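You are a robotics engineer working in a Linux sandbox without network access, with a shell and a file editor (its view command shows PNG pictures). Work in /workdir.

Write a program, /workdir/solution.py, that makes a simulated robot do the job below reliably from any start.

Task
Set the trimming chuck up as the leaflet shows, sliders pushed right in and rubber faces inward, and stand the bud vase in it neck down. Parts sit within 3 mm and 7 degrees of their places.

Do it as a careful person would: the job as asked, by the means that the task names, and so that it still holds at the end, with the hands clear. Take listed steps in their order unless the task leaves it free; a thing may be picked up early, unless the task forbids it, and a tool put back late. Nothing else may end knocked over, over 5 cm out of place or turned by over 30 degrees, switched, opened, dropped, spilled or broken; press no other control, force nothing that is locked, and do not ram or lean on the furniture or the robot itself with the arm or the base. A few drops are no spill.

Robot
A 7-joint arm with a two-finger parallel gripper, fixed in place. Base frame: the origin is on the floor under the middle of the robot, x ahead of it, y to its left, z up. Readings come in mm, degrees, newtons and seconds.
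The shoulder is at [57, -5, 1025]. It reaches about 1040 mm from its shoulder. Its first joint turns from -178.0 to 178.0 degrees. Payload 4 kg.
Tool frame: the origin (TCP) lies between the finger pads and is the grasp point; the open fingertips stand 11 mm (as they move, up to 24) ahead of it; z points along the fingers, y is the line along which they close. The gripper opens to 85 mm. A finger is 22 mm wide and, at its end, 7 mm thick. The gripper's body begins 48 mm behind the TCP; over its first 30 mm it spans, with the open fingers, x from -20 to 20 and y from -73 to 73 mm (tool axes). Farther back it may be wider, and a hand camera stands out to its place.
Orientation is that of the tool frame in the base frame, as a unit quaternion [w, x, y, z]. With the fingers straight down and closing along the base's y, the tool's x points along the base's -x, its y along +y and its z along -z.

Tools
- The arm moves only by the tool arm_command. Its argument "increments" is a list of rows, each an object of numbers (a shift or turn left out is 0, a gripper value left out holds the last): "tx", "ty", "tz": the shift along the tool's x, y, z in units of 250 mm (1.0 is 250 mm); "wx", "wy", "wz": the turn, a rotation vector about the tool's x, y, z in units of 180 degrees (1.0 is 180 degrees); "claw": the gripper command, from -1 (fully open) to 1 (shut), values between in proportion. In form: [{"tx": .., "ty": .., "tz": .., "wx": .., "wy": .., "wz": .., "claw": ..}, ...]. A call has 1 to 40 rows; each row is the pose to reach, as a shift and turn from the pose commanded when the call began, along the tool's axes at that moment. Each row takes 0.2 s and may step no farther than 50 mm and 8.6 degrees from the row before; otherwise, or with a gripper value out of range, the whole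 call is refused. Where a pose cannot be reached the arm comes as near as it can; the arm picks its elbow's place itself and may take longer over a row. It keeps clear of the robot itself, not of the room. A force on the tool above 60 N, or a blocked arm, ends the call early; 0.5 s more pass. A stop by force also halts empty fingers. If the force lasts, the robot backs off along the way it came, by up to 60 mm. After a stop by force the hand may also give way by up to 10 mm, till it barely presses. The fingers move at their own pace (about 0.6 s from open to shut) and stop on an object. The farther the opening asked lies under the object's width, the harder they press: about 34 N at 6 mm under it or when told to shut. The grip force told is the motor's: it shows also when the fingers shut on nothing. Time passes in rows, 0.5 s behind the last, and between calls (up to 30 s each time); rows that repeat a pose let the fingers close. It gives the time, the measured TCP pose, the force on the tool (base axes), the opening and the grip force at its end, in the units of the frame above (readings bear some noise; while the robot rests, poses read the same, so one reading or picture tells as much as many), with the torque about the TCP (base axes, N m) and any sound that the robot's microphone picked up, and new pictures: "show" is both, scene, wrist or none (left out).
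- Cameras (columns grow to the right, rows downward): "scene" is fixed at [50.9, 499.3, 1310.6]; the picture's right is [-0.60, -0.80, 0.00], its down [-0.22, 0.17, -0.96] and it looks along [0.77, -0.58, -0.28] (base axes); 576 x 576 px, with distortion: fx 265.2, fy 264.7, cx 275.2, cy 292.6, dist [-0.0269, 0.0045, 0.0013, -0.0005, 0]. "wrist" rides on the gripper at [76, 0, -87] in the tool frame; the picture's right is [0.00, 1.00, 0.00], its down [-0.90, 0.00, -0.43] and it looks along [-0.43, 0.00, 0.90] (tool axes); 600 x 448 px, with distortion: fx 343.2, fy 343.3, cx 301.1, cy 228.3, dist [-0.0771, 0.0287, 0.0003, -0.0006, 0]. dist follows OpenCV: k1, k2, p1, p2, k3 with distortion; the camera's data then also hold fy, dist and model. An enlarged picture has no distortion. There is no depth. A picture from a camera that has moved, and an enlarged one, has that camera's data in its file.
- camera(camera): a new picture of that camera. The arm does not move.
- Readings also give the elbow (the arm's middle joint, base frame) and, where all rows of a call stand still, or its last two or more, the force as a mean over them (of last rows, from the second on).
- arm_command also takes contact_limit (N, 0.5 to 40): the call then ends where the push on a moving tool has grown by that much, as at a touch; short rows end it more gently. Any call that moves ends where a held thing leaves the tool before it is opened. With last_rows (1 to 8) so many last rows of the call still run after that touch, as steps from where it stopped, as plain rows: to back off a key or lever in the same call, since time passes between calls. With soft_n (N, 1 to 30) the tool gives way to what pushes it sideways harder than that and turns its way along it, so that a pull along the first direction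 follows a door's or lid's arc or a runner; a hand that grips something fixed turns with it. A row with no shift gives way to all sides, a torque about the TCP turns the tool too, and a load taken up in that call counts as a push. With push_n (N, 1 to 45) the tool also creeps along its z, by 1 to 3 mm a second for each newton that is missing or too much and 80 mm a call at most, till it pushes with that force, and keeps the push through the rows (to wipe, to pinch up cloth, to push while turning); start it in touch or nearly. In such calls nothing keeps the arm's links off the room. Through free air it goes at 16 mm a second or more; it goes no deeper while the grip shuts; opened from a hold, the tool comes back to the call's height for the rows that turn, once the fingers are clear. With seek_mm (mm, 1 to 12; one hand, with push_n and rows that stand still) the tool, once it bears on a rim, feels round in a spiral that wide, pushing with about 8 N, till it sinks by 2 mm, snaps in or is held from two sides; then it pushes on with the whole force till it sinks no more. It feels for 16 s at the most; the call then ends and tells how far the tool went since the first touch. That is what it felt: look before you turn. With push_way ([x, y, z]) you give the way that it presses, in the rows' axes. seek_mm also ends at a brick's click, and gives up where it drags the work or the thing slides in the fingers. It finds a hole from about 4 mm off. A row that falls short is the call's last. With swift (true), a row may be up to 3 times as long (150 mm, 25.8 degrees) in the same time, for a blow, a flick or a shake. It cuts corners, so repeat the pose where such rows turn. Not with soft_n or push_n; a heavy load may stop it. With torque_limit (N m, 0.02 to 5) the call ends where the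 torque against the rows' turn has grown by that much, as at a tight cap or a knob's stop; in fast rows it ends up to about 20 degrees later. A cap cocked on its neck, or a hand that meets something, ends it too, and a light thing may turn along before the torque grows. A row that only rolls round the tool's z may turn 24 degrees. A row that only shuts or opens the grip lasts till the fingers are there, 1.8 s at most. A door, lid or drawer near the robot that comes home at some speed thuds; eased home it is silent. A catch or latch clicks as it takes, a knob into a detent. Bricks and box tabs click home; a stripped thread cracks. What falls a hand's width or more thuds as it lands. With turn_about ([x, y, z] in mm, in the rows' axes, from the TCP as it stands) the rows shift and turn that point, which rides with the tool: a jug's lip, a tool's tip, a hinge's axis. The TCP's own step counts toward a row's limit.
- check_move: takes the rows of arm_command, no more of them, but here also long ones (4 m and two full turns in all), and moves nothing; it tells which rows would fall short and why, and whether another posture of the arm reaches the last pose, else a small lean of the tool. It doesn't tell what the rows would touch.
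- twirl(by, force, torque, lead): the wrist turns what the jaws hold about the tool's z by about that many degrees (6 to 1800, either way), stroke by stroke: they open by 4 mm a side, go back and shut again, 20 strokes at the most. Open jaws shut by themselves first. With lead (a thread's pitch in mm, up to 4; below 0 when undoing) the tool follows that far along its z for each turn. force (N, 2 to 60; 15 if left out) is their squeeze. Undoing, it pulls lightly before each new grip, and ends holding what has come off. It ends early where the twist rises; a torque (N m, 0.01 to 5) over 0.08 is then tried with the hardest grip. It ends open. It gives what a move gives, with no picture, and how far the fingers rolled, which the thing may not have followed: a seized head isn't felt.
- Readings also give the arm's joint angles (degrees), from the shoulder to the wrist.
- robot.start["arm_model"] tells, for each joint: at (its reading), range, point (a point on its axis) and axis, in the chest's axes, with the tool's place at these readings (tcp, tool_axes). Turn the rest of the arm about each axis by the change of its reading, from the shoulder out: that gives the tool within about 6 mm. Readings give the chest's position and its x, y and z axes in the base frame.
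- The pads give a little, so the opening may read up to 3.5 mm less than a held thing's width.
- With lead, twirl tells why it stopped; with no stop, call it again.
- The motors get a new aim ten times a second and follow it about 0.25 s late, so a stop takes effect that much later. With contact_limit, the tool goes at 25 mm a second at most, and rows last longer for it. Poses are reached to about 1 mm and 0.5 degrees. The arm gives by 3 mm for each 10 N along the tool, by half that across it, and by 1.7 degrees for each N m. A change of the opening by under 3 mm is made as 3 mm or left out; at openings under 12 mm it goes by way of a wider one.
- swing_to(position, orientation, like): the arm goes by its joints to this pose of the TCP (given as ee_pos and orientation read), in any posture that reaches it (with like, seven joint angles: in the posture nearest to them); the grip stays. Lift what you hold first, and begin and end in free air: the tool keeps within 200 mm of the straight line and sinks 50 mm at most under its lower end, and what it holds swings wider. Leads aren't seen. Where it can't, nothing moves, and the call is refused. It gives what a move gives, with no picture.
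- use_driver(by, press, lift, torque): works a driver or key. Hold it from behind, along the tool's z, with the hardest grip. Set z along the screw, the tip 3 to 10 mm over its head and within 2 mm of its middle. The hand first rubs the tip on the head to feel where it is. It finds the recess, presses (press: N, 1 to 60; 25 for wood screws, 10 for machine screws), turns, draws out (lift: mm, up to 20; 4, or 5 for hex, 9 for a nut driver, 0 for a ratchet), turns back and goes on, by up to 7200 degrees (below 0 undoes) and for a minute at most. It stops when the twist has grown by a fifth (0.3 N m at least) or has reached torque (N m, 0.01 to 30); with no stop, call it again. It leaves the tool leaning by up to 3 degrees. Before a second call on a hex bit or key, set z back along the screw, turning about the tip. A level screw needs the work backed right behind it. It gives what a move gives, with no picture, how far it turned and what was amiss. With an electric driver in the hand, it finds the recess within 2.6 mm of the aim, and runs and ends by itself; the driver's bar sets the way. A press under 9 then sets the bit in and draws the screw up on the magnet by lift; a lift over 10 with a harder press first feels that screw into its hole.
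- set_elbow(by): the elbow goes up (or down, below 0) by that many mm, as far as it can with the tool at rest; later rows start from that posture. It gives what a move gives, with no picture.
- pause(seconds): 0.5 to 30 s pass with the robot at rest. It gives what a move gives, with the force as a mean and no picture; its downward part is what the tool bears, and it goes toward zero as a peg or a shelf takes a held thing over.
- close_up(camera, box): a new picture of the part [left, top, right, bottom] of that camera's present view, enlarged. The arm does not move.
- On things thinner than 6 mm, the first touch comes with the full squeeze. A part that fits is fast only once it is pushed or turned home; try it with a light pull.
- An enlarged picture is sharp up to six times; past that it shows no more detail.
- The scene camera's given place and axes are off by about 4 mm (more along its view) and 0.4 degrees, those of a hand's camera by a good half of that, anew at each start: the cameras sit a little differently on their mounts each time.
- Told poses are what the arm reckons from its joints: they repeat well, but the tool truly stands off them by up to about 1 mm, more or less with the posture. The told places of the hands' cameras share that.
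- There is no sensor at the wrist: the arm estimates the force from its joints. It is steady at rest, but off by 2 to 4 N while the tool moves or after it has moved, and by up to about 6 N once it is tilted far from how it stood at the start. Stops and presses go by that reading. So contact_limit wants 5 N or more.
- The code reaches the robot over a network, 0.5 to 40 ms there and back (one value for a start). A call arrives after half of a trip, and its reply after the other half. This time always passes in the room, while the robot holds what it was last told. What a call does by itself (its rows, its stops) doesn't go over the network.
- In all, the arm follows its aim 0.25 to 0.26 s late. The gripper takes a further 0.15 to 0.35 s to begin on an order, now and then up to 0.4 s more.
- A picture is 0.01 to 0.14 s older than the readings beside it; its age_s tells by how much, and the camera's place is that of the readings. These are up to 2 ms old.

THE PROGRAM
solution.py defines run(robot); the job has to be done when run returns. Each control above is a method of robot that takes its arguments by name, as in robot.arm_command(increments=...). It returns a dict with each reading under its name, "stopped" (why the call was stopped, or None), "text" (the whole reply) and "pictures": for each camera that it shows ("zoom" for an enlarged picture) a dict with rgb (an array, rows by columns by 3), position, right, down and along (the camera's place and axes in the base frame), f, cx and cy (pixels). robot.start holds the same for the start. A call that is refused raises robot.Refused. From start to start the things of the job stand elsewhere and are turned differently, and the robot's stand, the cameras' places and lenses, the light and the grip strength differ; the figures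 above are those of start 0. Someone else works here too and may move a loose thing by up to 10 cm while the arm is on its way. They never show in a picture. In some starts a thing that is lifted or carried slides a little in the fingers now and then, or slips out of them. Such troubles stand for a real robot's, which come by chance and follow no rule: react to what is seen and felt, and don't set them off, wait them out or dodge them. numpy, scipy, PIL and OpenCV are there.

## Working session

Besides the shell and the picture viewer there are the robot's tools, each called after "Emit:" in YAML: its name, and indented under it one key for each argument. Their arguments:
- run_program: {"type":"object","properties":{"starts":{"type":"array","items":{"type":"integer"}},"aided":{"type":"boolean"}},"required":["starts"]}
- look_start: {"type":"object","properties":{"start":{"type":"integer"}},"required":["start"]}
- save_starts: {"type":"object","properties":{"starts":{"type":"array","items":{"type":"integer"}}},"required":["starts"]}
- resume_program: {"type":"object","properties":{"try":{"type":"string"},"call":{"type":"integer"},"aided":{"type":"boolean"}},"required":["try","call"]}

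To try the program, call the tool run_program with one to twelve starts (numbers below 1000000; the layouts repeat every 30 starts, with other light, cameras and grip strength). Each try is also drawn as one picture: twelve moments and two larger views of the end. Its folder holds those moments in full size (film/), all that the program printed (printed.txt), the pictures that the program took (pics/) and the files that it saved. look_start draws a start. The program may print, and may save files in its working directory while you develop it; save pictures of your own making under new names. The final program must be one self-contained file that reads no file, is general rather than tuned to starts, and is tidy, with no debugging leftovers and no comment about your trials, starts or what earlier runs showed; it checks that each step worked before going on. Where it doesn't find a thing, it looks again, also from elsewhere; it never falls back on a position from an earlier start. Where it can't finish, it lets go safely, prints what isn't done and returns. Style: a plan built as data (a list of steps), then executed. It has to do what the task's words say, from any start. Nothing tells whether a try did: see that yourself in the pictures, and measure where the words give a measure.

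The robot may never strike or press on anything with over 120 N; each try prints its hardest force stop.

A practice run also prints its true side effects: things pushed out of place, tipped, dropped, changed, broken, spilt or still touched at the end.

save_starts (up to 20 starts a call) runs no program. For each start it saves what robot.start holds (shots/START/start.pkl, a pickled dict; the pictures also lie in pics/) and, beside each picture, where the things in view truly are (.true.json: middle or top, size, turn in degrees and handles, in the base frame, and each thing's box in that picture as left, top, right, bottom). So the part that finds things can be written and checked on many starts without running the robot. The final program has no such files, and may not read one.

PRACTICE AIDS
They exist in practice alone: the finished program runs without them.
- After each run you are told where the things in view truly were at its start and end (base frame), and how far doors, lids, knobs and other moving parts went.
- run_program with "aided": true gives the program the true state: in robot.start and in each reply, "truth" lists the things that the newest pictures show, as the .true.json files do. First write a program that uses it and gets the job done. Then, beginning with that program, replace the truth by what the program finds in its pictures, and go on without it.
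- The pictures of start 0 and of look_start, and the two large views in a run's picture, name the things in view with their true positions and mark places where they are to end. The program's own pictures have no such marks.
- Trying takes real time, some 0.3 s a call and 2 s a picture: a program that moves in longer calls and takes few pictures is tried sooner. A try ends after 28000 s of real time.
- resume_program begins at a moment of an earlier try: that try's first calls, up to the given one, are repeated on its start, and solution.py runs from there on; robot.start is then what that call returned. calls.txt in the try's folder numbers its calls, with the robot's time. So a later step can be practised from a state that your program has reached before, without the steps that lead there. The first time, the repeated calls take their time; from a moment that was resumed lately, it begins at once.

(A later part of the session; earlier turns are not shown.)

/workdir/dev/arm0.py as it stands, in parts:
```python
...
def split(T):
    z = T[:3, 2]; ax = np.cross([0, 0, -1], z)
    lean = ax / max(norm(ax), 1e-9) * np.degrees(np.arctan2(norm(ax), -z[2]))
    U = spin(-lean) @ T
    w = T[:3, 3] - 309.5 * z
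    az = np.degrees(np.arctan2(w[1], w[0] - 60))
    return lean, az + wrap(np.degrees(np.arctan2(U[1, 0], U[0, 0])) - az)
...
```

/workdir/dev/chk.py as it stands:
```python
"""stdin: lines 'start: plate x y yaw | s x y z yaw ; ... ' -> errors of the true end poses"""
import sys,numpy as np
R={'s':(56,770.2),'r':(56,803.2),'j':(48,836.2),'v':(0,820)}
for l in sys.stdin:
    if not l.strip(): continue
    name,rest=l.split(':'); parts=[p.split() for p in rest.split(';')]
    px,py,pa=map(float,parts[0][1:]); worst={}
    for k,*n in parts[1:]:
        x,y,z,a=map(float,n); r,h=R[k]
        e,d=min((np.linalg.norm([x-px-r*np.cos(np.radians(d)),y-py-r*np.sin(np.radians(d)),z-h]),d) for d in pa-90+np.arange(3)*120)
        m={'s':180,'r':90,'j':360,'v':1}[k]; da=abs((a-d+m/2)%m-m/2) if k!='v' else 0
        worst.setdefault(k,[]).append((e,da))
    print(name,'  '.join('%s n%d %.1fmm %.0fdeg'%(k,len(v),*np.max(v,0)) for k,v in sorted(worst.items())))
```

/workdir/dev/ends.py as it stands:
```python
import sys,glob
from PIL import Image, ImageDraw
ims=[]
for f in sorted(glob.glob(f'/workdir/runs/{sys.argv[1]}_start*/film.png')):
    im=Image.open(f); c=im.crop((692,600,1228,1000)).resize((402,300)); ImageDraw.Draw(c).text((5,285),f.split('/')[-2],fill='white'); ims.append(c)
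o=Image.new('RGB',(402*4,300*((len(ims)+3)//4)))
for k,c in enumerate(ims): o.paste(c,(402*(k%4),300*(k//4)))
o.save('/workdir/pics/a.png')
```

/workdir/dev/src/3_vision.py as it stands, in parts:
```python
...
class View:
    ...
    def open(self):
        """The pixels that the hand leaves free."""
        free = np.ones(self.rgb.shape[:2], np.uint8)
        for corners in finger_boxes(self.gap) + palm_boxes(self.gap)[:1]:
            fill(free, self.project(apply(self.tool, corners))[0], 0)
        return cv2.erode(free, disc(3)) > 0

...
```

Emit:
run_program:
  starts: [254,255,256,257,258,259,260,261,262,263,264,265]

```text
start 254: the program ran to its end; ended at 362 s after 277 calls; force stops 0; side effects: none; picture: runs/065_start254/film.png
truly, at the start (base frame, mm): chuck plate middle [598.0, 101.0, 753.0], turned -91.0 degrees; chuck slider middle [480.0, 263.0, 758.0], turned -26.0 degrees; square rod middle [485.0, -68.0, 781.0], turned -97.0 degrees; chuck jaw middle [568.0, 355.0, 754.0], turned 118.0 degrees; chuck slider middle [618.0, 263.0, 758.0], turned -153.0 degrees; square rod middle [481.0, -104.0, 781.0], turned -97.0 degrees; chuck jaw middle [442.0, 122.0, 754.0], turned -111.0 degrees; chuck slider middle [714.0, 286.0, 758.0], turned 99.0 degrees; square rod middle [476.0, -140.0, 781.0], turned -97.0 degrees; chuck jaw middle [659.0, 361.0, 754.0], turned 52.0 degrees; upturned bud vase middle [726.0, -123.0, 793.0], turned 9.0 degrees
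truly, at the end (base frame, mm): chuck plate middle [598.0, 101.0, 753.0], turned -91.0 degrees; chuck slider middle [542.0, 100.0, 770.0], turned -1.0 degrees; chuck jaw middle [622.0, 140.0, 836.0], turned 59.0 degrees; chuck slider middle [627.0, 149.0, 770.0], turned -121.0 degrees; square rod middle [541.0, 100.0, 803.0], turned -91.0 degrees; chuck jaw middle [550.0, 101.0, 836.0], turned 179.0 degrees; chuck slider middle [625.0, 51.0, 770.0], turned 119.0 degrees; chuck jaw middle [620.0, 60.0, 835.0], turned -61.0 degrees; upturned bud vase middle [597.0, 101.0, 820.0], turned -42.0 degrees; bisque collar middle [645.0, -90.0, 755.0], turned -90.0 degrees; leaflet middle [875.0, 105.0, 873.0], turned -90.0 degrees; rod block middle [480.0, -104.0, 752.0], turned -97.0 degrees
Trouble: the plate is not where it was seen.
Done: the chuck is set up and the vase stands in it.

start 255: the program ran to its end; ended at 304 s after 228 calls; force stops 0; side effects: none; picture: runs/065_start255/film.png
truly, at the start (base frame, mm): chuck plate middle [665.0, 157.0, 753.0], turned -4.0 degrees; chuck slider middle [606.0, 415.0, 758.0], turned -163.0 degrees; square rod middle [488.0, -19.0, 781.0], turned -78.0 degrees; chuck jaw middle [460.0, 193.0, 754.0], turned 160.0 degrees; chuck slider middle [593.0, 344.0, 758.0], turned -10.0 degrees; square rod middle [496.0, -54.0, 781.0], turned -78.0 degrees; chuck jaw middle [765.0, 317.0, 754.0], turned 92.0 degrees; chuck slider middle [711.0, 406.0, 758.0], turned 25.0 degrees; square rod middle [503.0, -89.0, 781.0], turned -78.0 degrees; chuck jaw middle [537.0, 369.0, 754.0], turned 168.0 degrees; upturned bud vase middle [660.0, -44.0, 799.0], turned -93.0 degrees; red thumb nut middle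 [610.0, -315.0, 876.0], turned -90.0 degrees; brush bridge middle [610.0, -400.0, 853.0], turned -90.0 degrees; new screen middle [610.0, -400.0, 827.0], turned -90.0 degrees; rod block middle [496.0, -54.0, 752.0], turned -78.0 degrees; red thumb nut middle [610.0, -485.0, 876.0], turned -90.0 degrees
truly, at the end (base frame, mm): chuck plate middle [665.0, 157.0, 753.0], turned -4.0 degrees; chuck slider middle [716.0, 181.0, 770.0], turned -154.0 degrees; square rod middle [662.0, 101.0, 803.0], turned -4.0 degrees; chuck jaw middle [627.0, 183.0, 836.0], turned 146.0 degrees; chuck slider middle [619.0, 188.0, 770.0], turned -34.0 degrees; square rod middle [620.0, 188.0, 803.0], turned -34.0 degrees; chuck jaw middle [663.0, 110.0, 836.0], turned -94.0 degrees; chuck slider middle [662.0, 101.0, 770.0], turned -94.0 degrees; square rod middle [716.0, 180.0, 803.0], turned -64.0 degrees; chuck jaw middle [708.0, 176.0, 836.0], turned 26.0 degrees; upturned bud vase middle [666.0, 157.0, 820.0], turned -171.0 degrees; leaflet middle [925.0, 155.0, 873.0], turned -90.0 degrees; bisque collar middle [661.0, -44.0, 755.0], turned -93.0 degrees; rod block middle [496.0, -54.0, 752.0], turned -78.0 degrees
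Done: the chuck is set up and the vase stands in it.

start 256: the program ran to its end; ended at 418 s after 295 calls; force stops 0; side effects: none; picture: runs/065_start256/film.png
truly, at the start (base frame, mm): chuck plate middle [720.0, 205.0, 753.0], turned -90.0 degrees; chuck slider middle [532.0, 299.0, 758.0], turned -63.0 degrees; square rod middle [550.0, 101.0, 781.0], turned -80.0 degrees; chuck jaw middle [557.0, 227.0, 754.0], turned 148.0 degrees; chuck slider middle [598.0, 394.0, 758.0], turned 13.0 degrees; square rod middle [556.0, 66.0, 781.0], turned -80.0 degrees; chuck jaw middle [548.0, 171.0, 754.0], turned -140.0 degrees; chuck slider middle [819.0, 363.0, 758.0], turned -21.0 degrees; square rod middle [563.0, 30.0, 781.0], turned -80.0 degrees; chuck jaw middle [799.0, 424.0, 754.0], turned -82.0 degrees; upturned bud vase middle [779.0, -52.0, 793.0], turned -142.0 degrees; red thumb nut middle [660.0, -265.0, 876.0], turned -90.0 degrees; brush bridge middle [660.0, -350.0, 853.0], turned -90.0 degrees; new screen middle [660.0, -350.0, 827.0], turned -90.0 degrees; red thumb nut middle [660.0, -435.0, 876.0], turned -90.0 degrees; strainer stand middle [660.0, -350.0, 811.0], turned -90.0 degrees
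truly, at the end (base frame, mm): chuck plate middle [720.0, 205.0, 753.0], turned -90.0 degrees; chuck slider middle [664.0, 205.0, 770.0], turned 180.0 degrees; chuck jaw middle [673.0, 205.0, 836.0], turned 180.0 degrees; chuck slider middle [749.0, 254.0, 770.0], turned 60.0 degrees; square rod middle [664.0, 205.0, 803.0], turned 0.0 degrees; chuck jaw middle [745.0, 246.0, 836.0], turned 60.0 degrees; chuck slider middle [749.0, 157.0, 770.0], turned -60.0 degrees; square rod middle [749.0, 253.0, 803.0], turned -30.0 degrees; chuck jaw middle [745.0, 164.0, 836.0], turned -60.0 degrees; upturned bud vase middle [720.0, 205.0, 820.0], turned 88.0 degrees; leaflet middle [968.0, 213.0, 873.0], turned -90.0 degrees; bisque collar middle [745.0, 10.0, 755.0], turned -90.0 degrees; rod block middle [557.0, 66.0, 752.0], turned -80.0 degrees
Trouble: stopped in row 5: the held thing left the tool; the commanded pose is now the measured one.
Done: the chuck is set up and the vase stands in it.

start 257: the program ran to its end; ended at 419 s after 295 calls; force stops 0; side effects: none; picture: runs/065_start257/film.png
truly, at the start (base frame, mm): chuck plate middle [586.0, 103.0, 753.0], turned -90.0 degrees; chuck slider middle [521.0, 353.0, 758.0], turned 22.0 degrees; square rod middle [439.0, -110.0, 781.0], turned -65.0 degrees; chuck jaw middle [520.0, 265.0, 754.0], turned 90.0 degrees; chuck slider middle [605.0, 328.0, 758.0], turned 4.0 degrees; square rod middle [454.0, -143.0, 781.0], turned -65.0 degrees; chuck jaw middle [461.0, 275.0, 754.0], turned -74.0 degrees; chuck slider middle [594.0, 263.0, 758.0], turned 28.0 degrees; square rod middle [469.0, -175.0, 781.0], turned -65.0 degrees; chuck jaw middle [375.0, 137.0, 754.0],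 turned -61.0 degrees; upturned bud vase middle [697.0, -135.0, 793.0], turned -62.0 degrees; bisque collar middle [595.0, -90.0, 755.0], turned -90.0 degrees
truly, at the end (base frame, mm): chuck plate middle [586.0, 103.0, 753.0], turned -90.0 degrees; chuck slider middle [529.0, 103.0, 770.0], turned 0.0 degrees; square rod middle [614.0, 54.0, 803.0], turned -60.0 degrees; chuck jaw middle [610.0, 143.0, 836.0], turned 60.0 degrees; chuck slider middle [614.0, 151.0, 770.0], turned 60.0 degrees; chuck jaw middle [539.0, 103.0, 836.0], turned 180.0 degrees; chuck slider middle [614.0, 53.0, 770.0], turned -60.0 degrees; square rod middle [530.0, 103.0, 803.0], turned -90.0 degrees; chuck jaw middle [609.0, 62.0, 836.0], turned -60.0 degrees; upturned bud vase middle [586.0, 103.0, 820.0], turned -102.0 degrees; leaflet middle [818.0, 153.0, 873.0], turned -90.0 degrees; bisque collar middle [595.0, -90.0, 755.0], turned -90.0 degrees; rod block middle [454.0, -142.0, 752.0], turned -65.0 degrees
Trouble: the fingers missed the vase.
Done: the chuck is set up and the vase stands in it.

start 258: the program ran to its end; ended at 282 s after 228 calls; force stops 0; side effects: none; picture: runs/065_start258/film.png
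truly, at the start (base frame, mm): chuck plate middle [623.0, 161.0, 753.0], turned -85.0 degrees; chuck slider middle [477.0, 345.0, 758.0], turned -169.0 degrees; square rod middle [434.0, 93.0, 781.0], turned -83.0 degrees; chuck jaw middle [432.0, 407.0, 754.0], turned 31.0 degrees; chuck slider middle [567.0, 332.0, 758.0], turned 1.0 degrees; square rod middle [438.0, 57.0, 781.0], turned -83.0 degrees; chuck jaw middle [581.0, 398.0, 754.0], turned 89.0 degrees; chuck slider middle [697.0, 320.0, 758.0], turned -10.0 degrees; square rod middle [443.0, 21.0, 781.0], turned -83.0 degrees; chuck jaw middle [653.0, 401.0, 754.0], turned 55.0 degrees; upturned bud vase middle [725.0, -65.0, 793.0], turned 136.0 degrees; rod block middle [438.0, 57.0, 752.0], turned -83.0 degrees
truly, at the end (base frame, mm): chuck plate middle [623.0, 161.0, 753.0], turned -85.0 degrees; chuck slider middle [648.0, 211.0, 770.0], turned -115.0 degrees; square rod middle [656.0, 115.0, 803.0], turned -145.0 degrees; chuck jaw middle [644.0, 203.0, 836.0], turned 65.0 degrees; chuck slider middle [567.0, 156.0, 770.0], turned 5.0 degrees; square rod middle [568.0, 157.0, 803.0], turned -85.0 degrees; chuck jaw middle [576.0, 158.0, 836.0], turned -175.0 degrees; chuck slider middle [656.0, 115.0, 770.0], turned -55.0 degrees; chuck jaw middle [651.0, 122.0, 836.0], turned -55.0 degrees; upturned bud vase middle [624.0, 160.0, 820.0], turned -176.0 degrees; leaflet middle [879.0, 150.0, 873.0], turned -90.0 degrees; bisque collar middle [645.0, -40.0, 755.0], turned -90.0 degrees; rod block middle [438.0, 57.0, 752.0], turned -83.0 degrees
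Done: the chuck is set up and the vase stands in it.

start 259: the program ran to its end; ended at 312 s after 242 calls; force stops 0; side effects: none; picture: runs/065_start259/film.png
truly, at the start (base frame, mm): chuck plate middle [558.0, 3.0, 753.0], turned -88.0 degrees; chuck slider middle [394.0, 55.0, 758.0], turned -162.0 degrees; square rod middle [440.0, -172.0, 781.0], turned -112.0 degrees; chuck jaw middle [386.0, 233.0, 754.0], turned 150.0 degrees; chuck slider middle [634.0, 185.0, 758.0], turned -90.0 degrees; square rod middle [426.0, -206.0, 781.0], turned -112.0 degrees; chuck jaw middle [460.0, 237.0, 754.0], turned 99.0 degrees; chuck slider middle [535.0, 177.0, 758.0], turned 16.0 degrees; square rod middle [412.0, -239.0, 781.0], turned -112.0 degrees; chuck jaw middle [629.0, 251.0, 754.0], turned -112.0 degrees; upturned bud vase middle [565.0, -212.0, 793.0], turned -118.0 degrees; bisque collar middle [528.0, -171.0, 755.0], turned -90.0 degrees; rod block middle [426.0, -206.0, 752.0], turned -112.0 degrees; leaflet middle [827.0, 32.0, 873.0], turned -92.0 degrees; torn screen middle [600.0, -370.0, 760.0], turned -90.0 degrees; red thumb nut middle [510.0, -465.0, 876.0], turned -90.0 degrees
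truly, at the end (base frame, mm): chuck plate middle [558.0, 3.0, 753.0], turned -88.0 degrees; chuck slider middle [502.0, 0.0, 770.0], turned -178.0 degrees; square rod middle [502.0, 0.0, 803.0], turned -88.0 degrees; chuck jaw middle [580.0, 45.0, 836.0], turned 62.0 degrees; chuck slider middle [584.0, 53.0, 770.0], turned -118.0 degrees; square rod middle [584.0, 53.0, 803.0], turned -28.0 degrees; chuck jaw middle [583.0, -37.0, 836.0], turned -58.0 degrees; chuck slider middle [588.0, -44.0, 770.0], turned -58.0 degrees; chuck jaw middle [511.0, 1.0, 836.0], turned -178.0 degrees; upturned bud vase middle [558.0, 4.0, 820.0], turned -119.0 degrees; bisque collar middle [528.0, -171.0, 755.0], turned -90.0 degrees; leaflet middle [827.0, 32.0, 873.0], turned -92.0 degrees; rod block middle [426.0, -206.0, 752.0], turned -112.0 degrees
Done: the chuck is set up and the vase stands in it.

start 260: the program ran to its end; ended at 304 s after 242 calls; force stops 0; side effects: none; picture: runs/065_start260/film.png
truly, at the start (base frame, mm): chuck plate middle [502.0, 103.0, 753.0], turned 92.0 degrees; chuck slider middle [456.0, 293.0, 758.0], turned -3.0 degrees; square rod middle [443.0, -83.0, 781.0], turned -55.0 degrees; chuck jaw middle [441.0, 345.0, 754.0], turned -19.0 degrees; chuck slider middle [528.0, 281.0, 758.0], turned -9.0 degrees; square rod middle [464.0, -113.0, 781.0], turned -55.0 degrees; chuck jaw middle [544.0, 354.0, 754.0], turned -105.0 degrees; chuck slider middle [658.0, 237.0, 758.0], turned -78.0 degrees; square rod middle [484.0, -142.0, 781.0], turned -55.0 degrees; chuck jaw middle [377.0, 289.0, 754.0], turned 50.0 degrees; upturned bud vase middle [653.0, -159.0, 793.0], turned 105.0 degrees
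truly, at the end (base frame, mm): chuck plate middle [502.0, 103.0, 753.0], turned 92.0 degrees; chuck slider middle [476.0, 54.0, 770.0], turned 62.0 degrees; square rod middle [559.0, 106.0, 803.0], turned 2.0 degrees; chuck jaw middle [551.0, 106.0, 836.0], turned 2.0 degrees; chuck slider middle [559.0, 106.0, 770.0], turned 2.0 degrees; chuck jaw middle [477.0, 143.0, 836.0], turned 122.0 degrees; chuck slider middle [472.0, 151.0, 770.0], turned -58.0 degrees; square rod middle [476.0, 54.0, 803.0], turned -28.0 degrees; chuck jaw middle [480.0, 62.0, 836.0], turned -118.0 degrees; upturned bud vase middle [503.0, 103.0, 820.0], turned 29.0 degrees; rod block middle [463.0, -113.0, 752.0], turned -55.0 degrees; bisque collar middle [637.0, -106.0, 755.0], turned -79.0 degrees; leaflet middle [828.0, 105.0, 873.0], turned -90.0 degrees
Done: the chuck is set up and the vase stands in it.

start 261: the program ran to its end; ended at 393 s after 287 calls; force stops 0; side effects: none; picture: runs/065_start261/film.png
truly, at the start (base frame, mm): chuck plate middle [638.0, 192.0, 753.0], turned -88.0 degrees; chuck slider middle [427.0, 355.0, 758.0], turned -113.0 degrees; square rod middle [429.0, 29.0, 781.0], turned -85.0 degrees; chuck jaw middle [764.0, 402.0, 754.0], turned 86.0 degrees; chuck slider middle [463.0, 250.0, 758.0], turned 68.0 degrees; square rod middle [432.0, -7.0, 781.0], turned -85.0 degrees; chuck jaw middle [632.0, 408.0, 754.0], turned -166.0 degrees; chuck slider middle [696.0, 405.0, 758.0], turned -156.0 degrees; square rod middle [435.0, -42.0, 781.0], turned -85.0 degrees; chuck jaw middle [584.0, 44.0, 754.0], turned -4.0 degrees; upturned bud vase middle [732.0, -65.0, 793.0], turned -166.0 degrees; rod block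 middle [432.0, -7.0, 752.0], turned -85.0 degrees; bisque collar middle [645.0, -40.0, 755.0], turned -90.0 degrees
truly, at the end (base frame, mm): chuck plate middle [638.0, 192.0, 753.0], turned -88.0 degrees; chuck slider middle [582.0, 190.0, 770.0], turned -178.0 degrees; square rod middle [667.0, 144.0, 803.0], turned -58.0 degrees; chuck jaw middle [663.0, 152.0, 836.0], turned -58.0 degrees; chuck slider middle [665.0, 241.0, 770.0], turned 62.0 degrees; square rod middle [583.0, 190.0, 803.0], turned 2.0 degrees; chuck jaw middle [661.0, 233.0, 836.0], turned 62.0 degrees; chuck slider middle [667.0, 143.0, 770.0], turned 122.0 degrees; chuck jaw middle [592.0, 191.0, 836.0], turned -178.0 degrees; upturned bud vase middle [639.0, 192.0, 820.0], turned -163.0 degrees; leaflet middle [875.0, 155.0, 873.0], turned -90.0 degrees; bisque collar middle [645.0, -40.0, 755.0], turned -90.0 degrees; rod block middle [432.0, -6.0, 752.0], turned -85.0 degrees
Trouble: the slider is not seen in its place.
Done: the chuck is set up and the vase stands in it.

start 262: the program ran to its end; ended at 333 s after 255 calls; force stops 0; side effects: none; picture: runs/065_start262/film.png
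truly, at the start (base frame, mm): chuck plate middle [596.0, 154.0, 753.0], turned -87.0 degrees; chuck slider middle [444.0, 337.0, 758.0], turned -19.0 degrees; square rod middle [452.0, -24.0, 781.0], turned -79.0 degrees; chuck jaw middle [674.0, 401.0, 754.0], turned 11.0 degrees; chuck slider middle [538.0, 322.0, 758.0], turned -17.0 degrees; square rod middle [459.0, -59.0, 781.0], turned -79.0 degrees; chuck jaw middle [550.0, 415.0, 754.0], turned -72.0 degrees; chuck slider middle [685.0, 310.0, 758.0], turned -21.0 degrees; square rod middle [466.0, -94.0, 781.0], turned -79.0 degrees; chuck jaw middle [729.0, 375.0, 754.0], turned -67.0 degrees; upturned bud vase middle [559.0, -96.0, 793.0], turned 115.0 degrees; rod block middle [459.0, -59.0, 752.0], turned -79.0 degrees
truly, at the end (base frame, mm): chuck plate middle [596.0, 154.0, 753.0], turned -87.0 degrees; chuck slider middle [623.0, 203.0, 770.0], turned 63.0 degrees; square rod middle [626.0, 107.0, 803.0], turned -57.0 degrees; chuck jaw middle [549.0, 152.0, 836.0], turned -178.0 degrees; chuck slider middle [540.0, 152.0, 770.0], turned 3.0 degrees; square rod middle [540.0, 152.0, 803.0], turned 2.0 degrees; chuck jaw middle [619.0, 195.0, 836.0], turned 62.0 degrees; chuck slider middle [627.0, 106.0, 770.0], turned -57.0 degrees; chuck jaw middle [622.0, 114.0, 836.0], turned -57.0 degrees; upturned bud vase middle [596.0, 154.0, 820.0], turned 130.0 degrees; bisque collar middle [645.0, -40.0, 755.0], turned -90.0 degrees; leaflet middle [880.0, 139.0, 873.0], turned -90.0 degrees; rod block middle [459.0, -59.0, 752.0], turned -78.0 degrees
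Trouble: the slider does not lie as it was seen.
Done: the chuck is set up and the vase stands in it.

start 263: the program ran to its end; ended at 374 s after 285 calls; force stops 0; side effects: none; picture: runs/065_start263/film.png
truly, at the start (base frame, mm): chuck plate middle [670.0, 5.0, 753.0], turned -90.0 degrees; chuck slider middle [503.0, 27.0, 758.0], turned 53.0 degrees; square rod middle [521.0, -178.0, 781.0], turned -86.0 degrees; chuck jaw middle [507.0, 253.0, 754.0], turned -38.0 degrees; chuck slider middle [488.0, 96.0, 758.0], turned 95.0 degrees; square rod middle [524.0, -214.0, 781.0], turned -86.0 degrees; chuck jaw middle [602.0, 187.0, 754.0], turned -118.0 degrees; chuck slider middle [698.0, 175.0, 758.0], turned -129.0 degrees; square rod middle [526.0, -250.0, 781.0], turned -86.0 degrees; chuck jaw middle [758.0, 169.0, 754.0], turned -78.0 degrees; upturned bud vase middle [767.0, -177.0, 793.0], turned -113.0 degrees; rod block middle [524.0, -214.0, 752.0], turned -86.0 degrees; bisque collar middle [695.0, -190.0, 755.0], turned -90.0 degrees; red thumb nut middle [610.0, -465.0, 876.0], turned -90.0 degrees; torn screen middle [700.0, -370.0, 760.0], turned -90.0 degrees; leaflet middle [925.0, 14.0, 873.0], turned -89.0 degrees
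truly, at the end (base frame, mm): chuck plate middle [670.0, 5.0, 753.0], turned -90.0 degrees; chuck slider middle [698.0, -43.0, 770.0], turned -60.0 degrees; chuck jaw middle [694.0, 46.0, 836.0], turned 60.0 degrees; chuck slider middle [698.0, 54.0, 770.0], turned 60.0 degrees; square rod middle [614.0, 4.0, 803.0], turned -90.0 degrees; chuck jaw middle [623.0, 5.0, 836.0], turned 180.0 degrees; chuck slider middle [614.0, 5.0, 770.0], turned -180.0 degrees; square rod middle [699.0, 54.0, 803.0], turned -30.0 degrees; chuck jaw middle [694.0, -35.0, 836.0], turned -60.0 degrees; upturned bud vase middle [670.0, 6.0, 820.0], turned -113.0 degrees; leaflet middle [925.0, 14.0, 873.0], turned -89.0 degrees; bisque collar middle [695.0, -190.0, 755.0], turned -90.0 degrees; rod block middle [521.0, -214.0, 752.0], turned -87.0 degrees
Trouble: the slider is not seen in its place.
Done: the chuck is set up and the vase stands in it.

start 264: the program ran to its end; ended at 347 s after 261 calls; force stops 0; side effects: none; picture: runs/065_start264/film.png
truly, at the start (base frame, mm): chuck plate middle [620.0, 66.0, 753.0], turned -99.0 degrees; chuck slider middle [445.0, 290.0, 758.0], turned -114.0 degrees; square rod middle [559.0, -105.0, 781.0], turned -85.0 degrees; chuck jaw middle [521.0, 240.0, 754.0], turned 108.0 degrees; chuck slider middle [581.0, 277.0, 758.0], turned 8.0 degrees; square rod middle [562.0, -141.0, 781.0], turned -85.0 degrees; chuck jaw middle [440.0, 105.0, 754.0], turned 13.0 degrees; chuck slider middle [694.0, 272.0, 758.0], turned 55.0 degrees; square rod middle [565.0, -177.0, 781.0], turned -85.0 degrees; chuck jaw middle [770.0, 235.0, 754.0], turned 136.0 degrees; upturned bud vase middle [714.0, -148.0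, 793.0], turned 103.0 degrees
truly, at the end (base frame, mm): chuck plate middle [620.0, 66.0, 753.0], turned -99.0 degrees; chuck slider middle [565.0, 75.0, 770.0], turned 171.0 degrees; square rod middle [565.0, 75.0, 803.0], turned -99.0 degrees; chuck jaw middle [650.0, 102.0, 836.0], turned 51.0 degrees; chuck slider middle [656.0, 110.0, 770.0], turned 51.0 degrees; square rod middle [641.0, 14.0, 803.0], turned -69.0 degrees; chuck jaw middle [574.0, 73.0, 836.0], turned 171.0 degrees; chuck slider middle [641.0, 14.0, 770.0], turned -69.0 degrees; chuck jaw middle [638.0, 23.0, 836.0], turned -69.0 degrees; upturned bud vase middle [620.0, 66.0, 820.0], turned 100.0 degrees; leaflet middle [879.0, -25.0, 873.0], turned -89.0 degrees; bisque collar middle [645.0, -140.0, 755.0], turned -90.0 degrees; rod block middle [561.0, -141.0, 752.0], turned -85.0 degrees
Trouble: the fingers missed the slider.
Done: the chuck is set up and the vase stands in it.

start 265: the program ran to its end; ended at 328 s after 259 calls; force stops 0; side effects: none; picture: runs/065_start265/film.png
truly, at the start (base frame, mm): chuck plate middle [547.0, 106.0, 753.0], turned -91.0 degrees; chuck slider middle [429.0, 275.0, 758.0], turned 165.0 degrees; square rod middle [460.0, -56.0, 781.0], turned -59.0 degrees; chuck jaw middle [377.0, 345.0, 754.0], turned -36.0 degrees; chuck slider middle [536.0, 260.0, 758.0], turned 12.0 degrees; square rod middle [479.0, -87.0, 781.0], turned -59.0 degrees; chuck jaw middle [603.0, 263.0, 754.0], turned 145.0 degrees; chuck slider middle [559.0, 337.0, 758.0], turned -95.0 degrees; square rod middle [498.0, -118.0, 781.0], turned -59.0 degrees; chuck jaw middle [675.0, 312.0, 754.0], turned 79.0 degrees; upturned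 bud vase middle [633.0, -166.0, 793.0], turned -95.0 degrees; red thumb nut middle [510.0, -365.0, 876.0], turned -90.0 degrees; brush bridge middle [510.0, -450.0, 853.0], turned -90.0 degrees; new screen middle [510.0, -450.0, 827.0], turned -90.0 degrees; red thumb nut middle [510.0, -535.0, 876.0], turned -90.0 degrees; rod block middle [479.0, -87.0, 752.0], turned -59.0 degrees
truly, at the end (base frame, mm): chuck plate middle [547.0, 106.0, 753.0], turned -91.0 degrees; chuck slider middle [576.0, 154.0, 770.0], turned -121.0 degrees; chuck jaw middle [571.0, 146.0, 836.0], turned 59.0 degrees; chuck slider middle [575.0, 56.0, 770.0], turned -61.0 degrees; square rod middle [491.0, 106.0, 803.0], turned -1.0 degrees; chuck jaw middle [499.0, 106.0, 836.0], turned 179.0 degrees; chuck slider middle [491.0, 106.0, 770.0], turned 179.0 degrees; square rod middle [576.0, 153.0, 803.0], turned -31.0 degrees; chuck jaw middle [570.0, 65.0, 836.0], turned -60.0 degrees; upturned bud vase middle [546.0, 106.0, 820.0], turned -99.0 degrees; bisque collar middle [595.0, -90.0, 755.0], turned -90.0 degrees; leaflet middle [825.0, 106.0, 873.0], turned -92.0 degrees; rod block middle [479.0, -87.0, 752.0], turned -58.0 degrees
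Done: the chuck is set up and the vase stands in it.
```

```bash
cd /workdir; python3 dev/chk.py <<'E'
254: p 598 101 -91; s 542 100 770 -1; j 622 140 836 59; s 627 149 770 -121; r 541 100 803 -91; j 550 101 836 179; s 625 51 770 119; j 620 60 835 -61; v 597 101 820 0
255: p 665 157 -4; s 716 181 770 -154; r 662 101 803 -4; j 627 183 836 146; s 619 188 770 -34; r 620 188 803 -34; j 663 110 836 -94; s 662 101 770 -94; r 716 180 803 -64; j 708 176 836 26; v 666 157 820 0
256: p 720 205 -90; s 664 205 770 180; j 673 205 836 180; s 749 254 770 60; r 664 205 803 0; j 745 246 836 60; s 749 157 770 -60; r 749 253 803 -30; j 745 164 836 -60; v 720 205 820 0
257: p 586 103 -90; s 529 103 770 0; r 614 54 803 -60; j 610 143 836 60; s 614 151 770 60; j 539 103 836 180; s 614 53 770 -60; r 530 103 803 -90; j 609 62 836 -60; v 586 103 820 0
258: p 623 161 -85; s 648 211 770 -115; r 656 115 803 -145; j 644 203 836 65; s 567 156 770 5; r 568 157 803 -85; j 576 158 836 -175; s 656 115 770 -55; j 651 122 836 -55; v 624 160 820 0
259: p 558 3 -88; s 502 0 770 -178; r 502 0 803 -88; j 580 45 836 62; s 584 53 770 -118; r 584 53 803 -28; j 583 -37 836 -58; s 588 -44 770 -58; j 511 1 836 -178; v 558 4 820 0
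260: p 502 103 92; s 476 54 770 62; r 559 106 803 2; j 551 106 836 2; s 559 106 770 2; j 477 143 836 122; s 472 151 770 -58; r 476 54 803 -28; j 480 62 836 -118; v 503 103 820 0
261: p 638 192 -88; s 582 190 770 -178; r 667 144 803 -58; j 663 152 836 -58; s 665 241 770 62; r 583 190 803 2; j 661 233 836 62; s 667 143 770 122; j 592 191 836 -178; v 639 192 820 0
262: p 596 154 -87; s 623 203 770 63; r 626 107 803 -57; j 549 152 836 -178; s 540 152 770 3; r 540 152 803 2; j 619 195 836 62; s 627 106 770 -57; j 622 114 836 -57; v 596 154 820 0
263: p 670 5 -90; s 698 -43 770 -60; j 694 46 836 60; s 698 54 770 60; r 614 4 803 -90; j 623 5 836 180; s 614 5 770 -180; r 699 54 803 -30; j 694 -35 836 -60; v 670 6 820 0
264: p 620 66 -99; s 565 75 770 171; r 565 75 803 -99; j 650 102 836 51; s 656 110 770 51; r 641 14 803 -69; j 574 73 836 171; s 641 14 770 -69; j 638 23 836 -69; v 620 66 820 0
265: p 547 106 -91; s 576 154 770 -121; j 571 146 836 59; s 575 56 770 -61; r 491 106 803 -1; j 499 106 836 179; s 491 106 770 179; r 576 153 803 -31; j 570 65 836 -60; v 546 106 820 0
E
python3 dev/ends.py 065
```

```text
254 j n3 2.3mm 0deg  r n1 2.2mm 0deg  s n3 2.0mm 0deg  v n1 1.0mm 0deg
255 j n3 2.1mm 0deg  r n3 1.7mm 0deg  s n3 0.9mm 0deg  v n1 1.0mm 0deg
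256 j n3 1.2mm 0deg  r n2 1.1mm 0deg  s n3 1.1mm 0deg  v n1 0.0mm 0deg
257 j n3 1.6mm 0deg  r n2 0.5mm 0deg  s n3 1.5mm 0deg  v n1 0.0mm 0deg
258 j n3 1.7mm 0deg  r n2 1.2mm 0deg  s n3 1.5mm 0deg  v n1 1.4mm 0deg
259 j n3 1.0mm 0deg  r n2 1.1mm 0deg  s n3 1.1mm 0deg  v n1 1.0mm 0deg
260 j n3 1.7mm 0deg  r n2 1.5mm 0deg  s n3 1.5mm 0deg  v n1 1.0mm 0deg
261 j n3 2.1mm 0deg  r n2 1.0mm 0deg  s n3 1.7mm 0deg  v n1 1.0mm 0deg
262 j n3 2.2mm 1deg  r n2 1.0mm 1deg  s n3 1.8mm 0deg  v n1 0.0mm 0deg
263 j n3 1.6mm 0deg  r n2 1.1mm 0deg  s n3 0.5mm 0deg  v n1 1.0mm 0deg
264 j n3 2.0mm 0deg  r n2 1.0mm 0deg  s n3 1.0mm 0deg  v n1 0.0mm 0deg
265 j n3 1.4mm 1deg  r n2 1.0mm 0deg  s n3 1.3mm 0deg  v n1 1.0mm 0deg
```

View /workdir/pics/a.png

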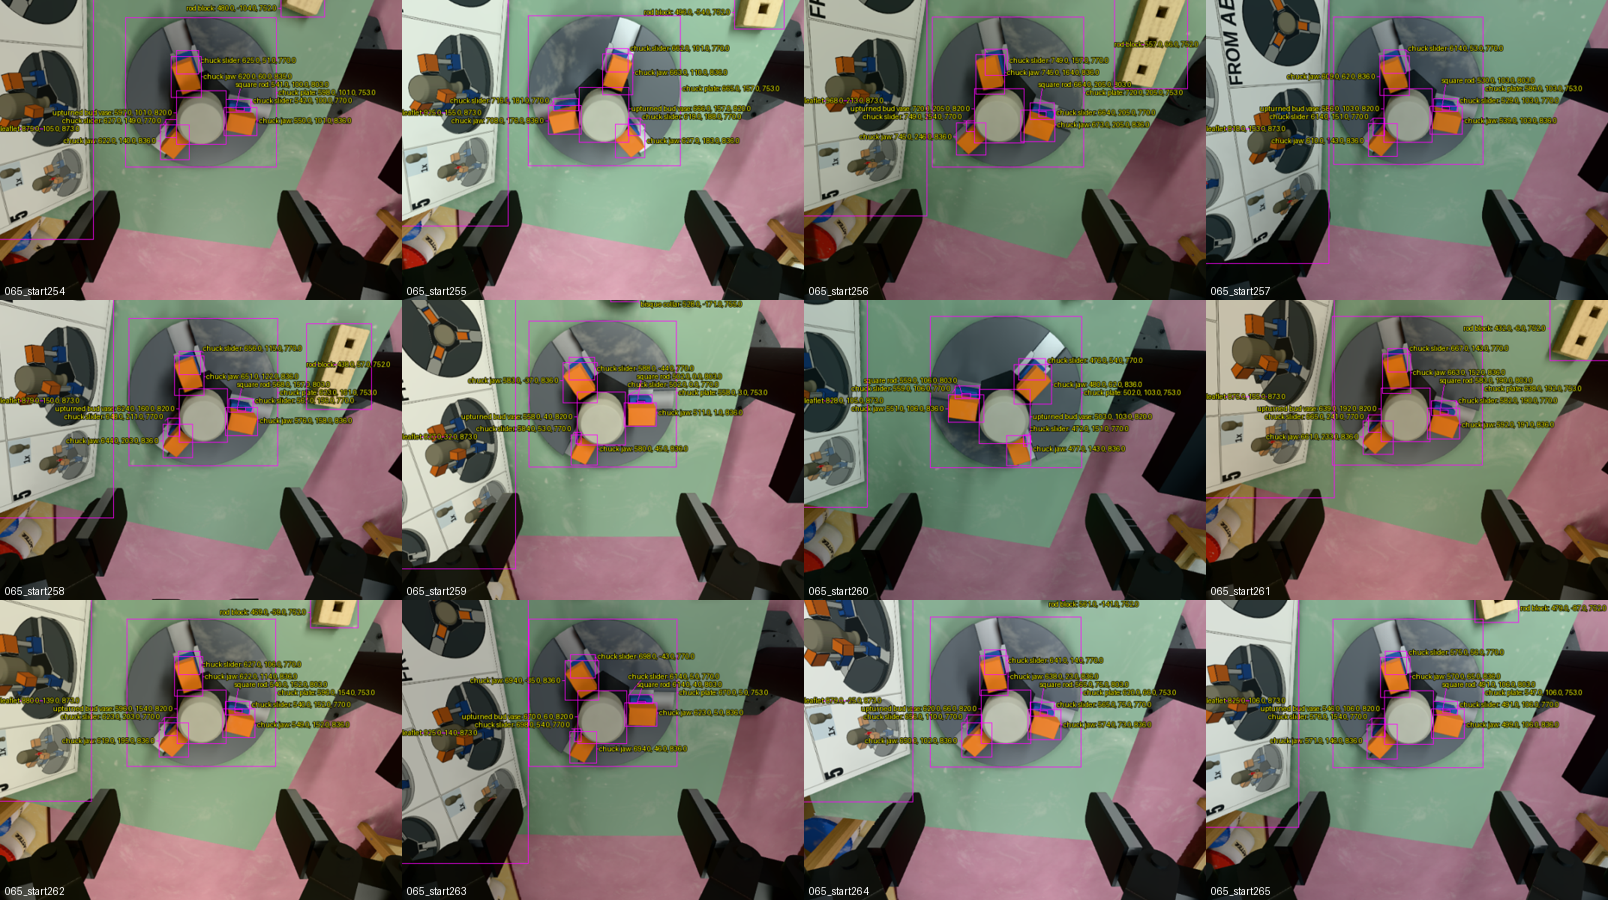

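```bash
cd /workdir; cat > /tmp/f.py <<'E'
import sys,re,glob
for run in sys.argv[1:]:
    L=[l.split() for l in open(f'runs/{run}/calls.txt')]
    L=[l for l in L if l and l[0].isdigit()]
    s=''.join({'arm_command':'a','camera':'C','close_up':'z','swing_to':'S','set_elbow':'e'}.get(l[3],'?') for l in L)
    starts=[m.start()+1 for m in re.finditer(r'(?:[eS]?aC){6}',s)]
    print(run,len(s),'sweeps at',starts); print(s)
E
python3 /tmp/f.py 065_start254 065_start257 065_start261 065_start263 065_start264; ls runs/065_start254/pics | head -20; cat dev/calls.py
```

```text
065_start254 277 sweeps at [4, 82, 127]
aSaaCaCaCaCaCaCSazazazazeazaazaaazaazzaaaaaaazaazaaazaazzaaaaaaazaazaaazaazaaaaaaeaCaCaCaCaCSaCazazazazeazaazaaazaazzaaaaaaazaeaCaCaCaCaCSaCazazazazaeazaaazaazzaaaazaazaaazaazzaaazzaaaazaazaaazaazzaaaazaazaaazaazzaaaazaazaaazaazzaaaazaazaaazaazzaaaazaazaaazaazzaaaazzaazazeazaz
065_start257 295 sweeps at [4, 25, 103, 229]
aSaaCaCaCaCaCaCSazazazazeaCaCaCaCaCaCSaCSazaazaaazaazzaaaaaaazaeazaaazaazzaaaaaaazaazaaazaazzaaaaaaazaaCaCaCaCaCSaCazazazazaeazaaazaazzaaaazaazaaazaazzaaaazaazaaazaazzaaaazaazaaazaazzaaaazaazaaazaazzaaaazaazaaazaazzaaaazaazaaaaaaCaCaCaCaCSaCazazazazeazazeazaazaaaaaaaaaeazaaazaazzaaaazzaazazazaz
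065_start261 287 sweeps at [4, 82, 131]
aSaaCaCaCaCaCaCSazazazazazaazaaazaazzaaaaaaazaazaaazaazzaaaaaaaaaaaaazazazazazaaaaCaCaCaCaCaCazazazazazaaaaaazaazaaazaazzaaaaaaazaeaCaCaCaCaCSaCazazazazaazaaazaazzaaaazaazaaazaazzaaaazaazaaazaazzaaaazaazaaazaazzaaaazaazaaazaazzaaaazaazaaaaaaaaaeazaaazaazzaaaazaazaaazaazzaaaazzaazazeazaz
065_start263 285 sweeps at [4, 82, 131]
aSaaCaCaCaCaCaCSazazazazazaazaaazaazzaaaaaaazaazaaazaazzaaaaaaaaaaaaazazazazazaaaaCaCaCaCaCaCazazazazazaaaaaazaazaaazaazzaaaaaaazaaCaCaCaCaCaCazazazazaazaaazaazzaaaazaazaaazaazzaaaazaazaaazaazzaaaazaazaaazaazzaaaazaazaaazaazzaaaazaazaaaaaaaaaeazaaazaazzaaaazaeazaaazaazzaaaazzaazazazaz
065_start264 261 sweeps at [4, 36, 117]
aSaaCaCaCaCaCaCSazazazazeazaazaaaaaaCaCaCaCaCSaCazazazazazaazaaazaazzaaaaaaazaazaaazaazzaaaaaaazaazaaazaazzaaaaaaazaaCaCaCaCaCSaCazazazazaeazaaazaazzaaaazaazaaazaazzaaaazaazaaazaazzaaaazaazaaazaazzaaaazaazaaazaazzaaaazaeazaaazaazzaaaazaazaaazaazzaaaazzaazazazaz
000_scene.json
000_scene.png
000_wrist.json
000_wrist.png
006_wrist.json
006_wrist.png
008_wrist.json
008_wrist.png
011_wrist.json
011_wrist.png
013_wrist.json
013_wrist.png
015_wrist.json
015_wrist.png
017_wrist.json
017_wrist.png
021_zoom.json
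021_zoom.png
024_zoom.json
024_zoom.png
from t import *
d=glob.glob('/workdir/runs/'+sys.argv[1])[0]; L=readlog(d)
for c in range(int(sys.argv[2]),int(sys.argv[3])+1):
    n,kw,r=L[c]
    print(c,n,len(kw.get('increments',[])),{k:v for k,v in kw.items() if k!='increments'},[r.get(k) for k in('clock','ee_pos','ft_force','finger_gap','grasp_force','stopped')] if 'ee_pos' in r else '')
    if len(sys.argv)>4:
        for o in r.get('truth') or []:
            if sys.argv[4] in o['name']: print('      ',o['name'],o['centre'],o['yaw'],o['tilt'])
```

```bash
cd /workdir; for r in 254 257 261 263 264; do echo $r; ls runs/065_start$r/pics | grep png | tr '\n' ' ' | cut -c1-900; echo; done; sed -n 52,82p runs/065_start261/calls.txt | tr '\n' ';'; echo; sed -n 52,82p runs/065_start263/calls.txt | tr '\n' ';'; echo;  sed -n 66,84p runs/065_start254/calls.txt | tr '\n' ';'
```

```text
254
000_scene.png 000_wrist.png 006_wrist.png 008_wrist.png 011_wrist.png 013_wrist.png 015_wrist.png 017_wrist.png 021_zoom.png 024_zoom.png 026_zoom.png 029_zoom.png 033_zoom.png 037_zoom.png 042_zoom.png 045_zoom.png 046_zoom.png 056_zoom.png 060_zoom.png 064_zoom.png 068_zoom.png 069_zoom.png 079_zoom.png 082_zoom.png 087_zoom.png 091_zoom.png 102_wrist.png 104_wrist.png 106_wrist.png 108_wrist.png 110_wrist.png 114_wrist.png 116_zoom.png 119_zoom.png 121_zoom.png 123_zoom.png 127_zoom.png 131_zoom.png 136_zoom.png 139_zoom.png 140_zoom.png 149_zoom.png 154_wrist.png 156_wrist.png 158_wrist.png 160_wrist.png 163_wrist.png 166_wrist.png 168_zoom.png 171_zoom.png 173_zoom.png 175_zoom.png 180_zoom.png 184_zoom.png 188_zoom.png 189_zoom.png 194_zoom.png 197_zoom.png 202_zoom.png 205_zoom.png 206_zoom.png 210_zoom.png 211_zoom.png 217_zoom.png 220_zoom.png 224_zoom.png 227_zoom.png 228_zoom.

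257
000_scene.png 000_wrist.png 006_wrist.png 008_wrist.png 011_wrist.png 013_wrist.png 015_wrist.png 017_wrist.png 021_zoom.png 024_zoom.png 026_zoom.png 029_zoom.png 034_wrist.png 036_wrist.png 038_wrist.png 041_wrist.png 043_wrist.png 046_wrist.png 049_wrist.png 053_zoom.png 057_zoom.png 062_zoom.png 065_zoom.png 066_zoom.png 076_zoom.png 081_zoom.png 086_zoom.png 089_zoom.png 090_zoom.png 100_zoom.png 103_zoom.png 108_zoom.png 111_zoom.png 112_zoom.png 121_zoom.png 125_wrist.png 127_wrist.png 129_wrist.png 132_wrist.png 134_wrist.png 137_wrist.png 139_zoom.png 142_zoom.png 144_zoom.png 146_zoom.png 151_zoom.png 156_zoom.png 159_zoom.png 160_zoom.png 165_zoom.png 169_zoom.png 173_zoom.png 176_zoom.png 177_zoom.png 183_zoom.png 186_zoom.png 191_zoom.png 194_zoom.png 195_zoom.png 200_zoom.png 204_zoom.png 208_zoom.png 211_zoom.png 212_zoom.png 218_zoom.png 221_zoom.png 225_zoom.png 228_zoom

261
000_scene.png 000_wrist.png 006_wrist.png 008_wrist.png 011_wrist.png 013_wrist.png 015_wrist.png 017_wrist.png 021_zoom.png 024_zoom.png 026_zoom.png 029_zoom.png 032_zoom.png 036_zoom.png 041_zoom.png 044_zoom.png 045_zoom.png 055_zoom.png 059_zoom.png 063_zoom.png 067_zoom.png 068_zoom.png 085_zoom.png 087_zoom.png 090_zoom.png 092_zoom.png 095_zoom.png 101_wrist.png 103_wrist.png 105_wrist.png 107_wrist.png 110_wrist.png 112_wrist.png 114_zoom.png 117_zoom.png 119_zoom.png 121_zoom.png 124_zoom.png 133_zoom.png 136_zoom.png 140_zoom.png 144_zoom.png 145_zoom.png 154_zoom.png 159_wrist.png 161_wrist.png 163_wrist.png 165_wrist.png 167_wrist.png 171_wrist.png 173_zoom.png 175_zoom.png 177_zoom.png 180_zoom.png 183_zoom.png 187_zoom.png 191_zoom.png 192_zoom.png 197_zoom.png 200_zoom.png 205_zoom.png 208_zoom.png 209_zoom.png 214_zoom.png 218_zoom.png 222_zoom.png 225_zoom.png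 226_zoom.

263
000_scene.png 000_wrist.png 006_wrist.png 008_wrist.png 011_wrist.png 013_wrist.png 015_wrist.png 017_wrist.png 021_zoom.png 024_zoom.png 026_zoom.png 029_zoom.png 032_zoom.png 036_zoom.png 040_zoom.png 044_zoom.png 045_zoom.png 055_zoom.png 058_zoom.png 063_zoom.png 067_zoom.png 068_zoom.png 084_zoom.png 087_zoom.png 089_zoom.png 092_zoom.png 094_zoom.png 100_wrist.png 102_wrist.png 105_wrist.png 107_wrist.png 109_wrist.png 111_wrist.png 114_zoom.png 116_zoom.png 119_zoom.png 121_zoom.png 124_zoom.png 132_zoom.png 135_zoom.png 140_zoom.png 143_zoom.png 144_zoom.png 153_zoom.png 157_wrist.png 159_wrist.png 161_wrist.png 163_wrist.png 166_wrist.png 168_wrist.png 170_zoom.png 172_zoom.png 175_zoom.png 177_zoom.png 180_zoom.png 185_zoom.png 188_zoom.png 189_zoom.png 194_zoom.png 198_zoom.png 202_zoom.png 205_zoom.png 206_zoom.png 212_zoom.png 215_zoom.png 219_zoom.png 222_zoom.png 223_zoom.

264
000_scene.png 000_wrist.png 006_wrist.png 008_wrist.png 011_wrist.png 013_wrist.png 015_wrist.png 017_wrist.png 021_zoom.png 024_zoom.png 026_zoom.png 029_zoom.png 033_zoom.png 037_zoom.png 046_wrist.png 048_wrist.png 050_wrist.png 053_wrist.png 055_wrist.png 059_wrist.png 061_zoom.png 064_zoom.png 066_zoom.png 069_zoom.png 071_zoom.png 075_zoom.png 080_zoom.png 083_zoom.png 084_zoom.png 094_zoom.png 097_zoom.png 102_zoom.png 105_zoom.png 106_zoom.png 115_zoom.png 119_zoom.png 123_zoom.png 127_zoom.png 128_zoom.png 137_zoom.png 141_wrist.png 143_wrist.png 145_wrist.png 147_wrist.png 149_wrist.png 153_wrist.png 155_zoom.png 157_zoom.png 160_zoom.png 162_zoom.png 167_zoom.png 171_zoom.png 174_zoom.png 175_zoom.png 181_zoom.png 184_zoom.png 188_zoom.png 192_zoom.png 193_zoom.png 198_zoom.png 201_zoom.png 206_zoom.png 209_zoom.png 210_zoom.png 215_zoom.png 218_zoom.png 223_zoom.png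 226_zoom.

52 76.1 s close_up;53 77.0 s arm_command;54 79.6 s arm_command;55 79.6 s close_up;56 79.7 s close_up;57 80.8 s arm_command;58 83.1 s arm_command;59 84.0 s arm_command;60 85.5 s arm_command;61 86.4 s arm_command;62 87.6 s arm_command;63 88.6 s arm_command;64 89.8 s arm_command;65 90.7 s arm_command;66 91.9 s arm_command;67 92.8 s arm_command;68 93.9 s arm_command;69 94.8 s arm_command;70 94.9 s close_up;71 97.6 s arm_command;72 97.7 s close_up;73 101.7 s arm_command;74 101.8 s close_up;75 105.0 s arm_command;76 105.1 s close_up;77 108.2 s arm_command;78 108.2 s close_up;79 109.6 s arm_command;80 110.4 s arm_command;81 111.7 s arm_command;82 115.0 s arm_command;
52 78.2 s close_up;53 79.2 s arm_command;54 81.1 s arm_command;55 81.1 s close_up;56 81.1 s close_up;57 82.2 s arm_command;58 84.2 s arm_command;59 85.1 s arm_command;60 87.2 s arm_command;61 88.1 s arm_command;62 89.3 s arm_command;63 90.2 s arm_command;64 91.4 s arm_command;65 92.3 s arm_command;66 93.5 s arm_command;67 94.4 s arm_command;68 95.5 s arm_command;69 96.4 s arm_command;70 96.4 s close_up;71 99.0 s arm_command;72 99.0 s close_up;73 103.2 s arm_command;74 103.2 s close_up;75 106.3 s arm_command;76 106.3 s close_up;77 109.4 s arm_command;78 109.4 s close_up;79 111.0 s arm_command;80 111.7 s arm_command;81 113.5 s arm_command;82 117.0 s arm_command;
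66 90.0 s arm_command;67 93.7 s arm_command;68 93.7 s close_up;69 94.6 s arm_command;70 97.1 s arm_command;71 98.2 s arm_command;72 98.2 s close_up;73 99.3 s arm_command;74 105.1 s arm_command;75 105.1 s close_up;76 106.0 s arm_command;77 109.0 s arm_command;78 111.3 s arm_command;79 112.4 s arm_command;80 113.3 s arm_command;81 114.8 s arm_command;82 115.8 s set_elbow;83 120.3 s arm_command;84 120.3 s camera;
```

```bash
cd /workdir; cat > /tmp/m.py <<'E'
import sys,cv2,numpy as np
ims=[]
for a in sys.argv[1:]:
    r,n=a.split(':'); import glob
    f=glob.glob(f'runs/{r}/pics/{n}_*.png')[0]
    im=cv2.resize(cv2.imread(f),(400,300)); cv2.putText(im,a[-7:],(5,20),0,0.6,(0,255,255),2); ims.append(im)
while len(ims)%4: ims.append(np.zeros_like(ims[0]))
cv2.imwrite('pics/a.png',np.vstack([np.hstack(ims[i:i+4]) for i in range(0,len(ims),4)]))
E
python3 /tmp/m.py 065_start261:067 065_start261:068 065_start261:085 065_start261:090 065_start263:067 065_start263:068 065_start263:084 065_start263:089 065_start254:082 065_start254:087 065_start254:091 065_start254:119
```

```text
(no output)
```

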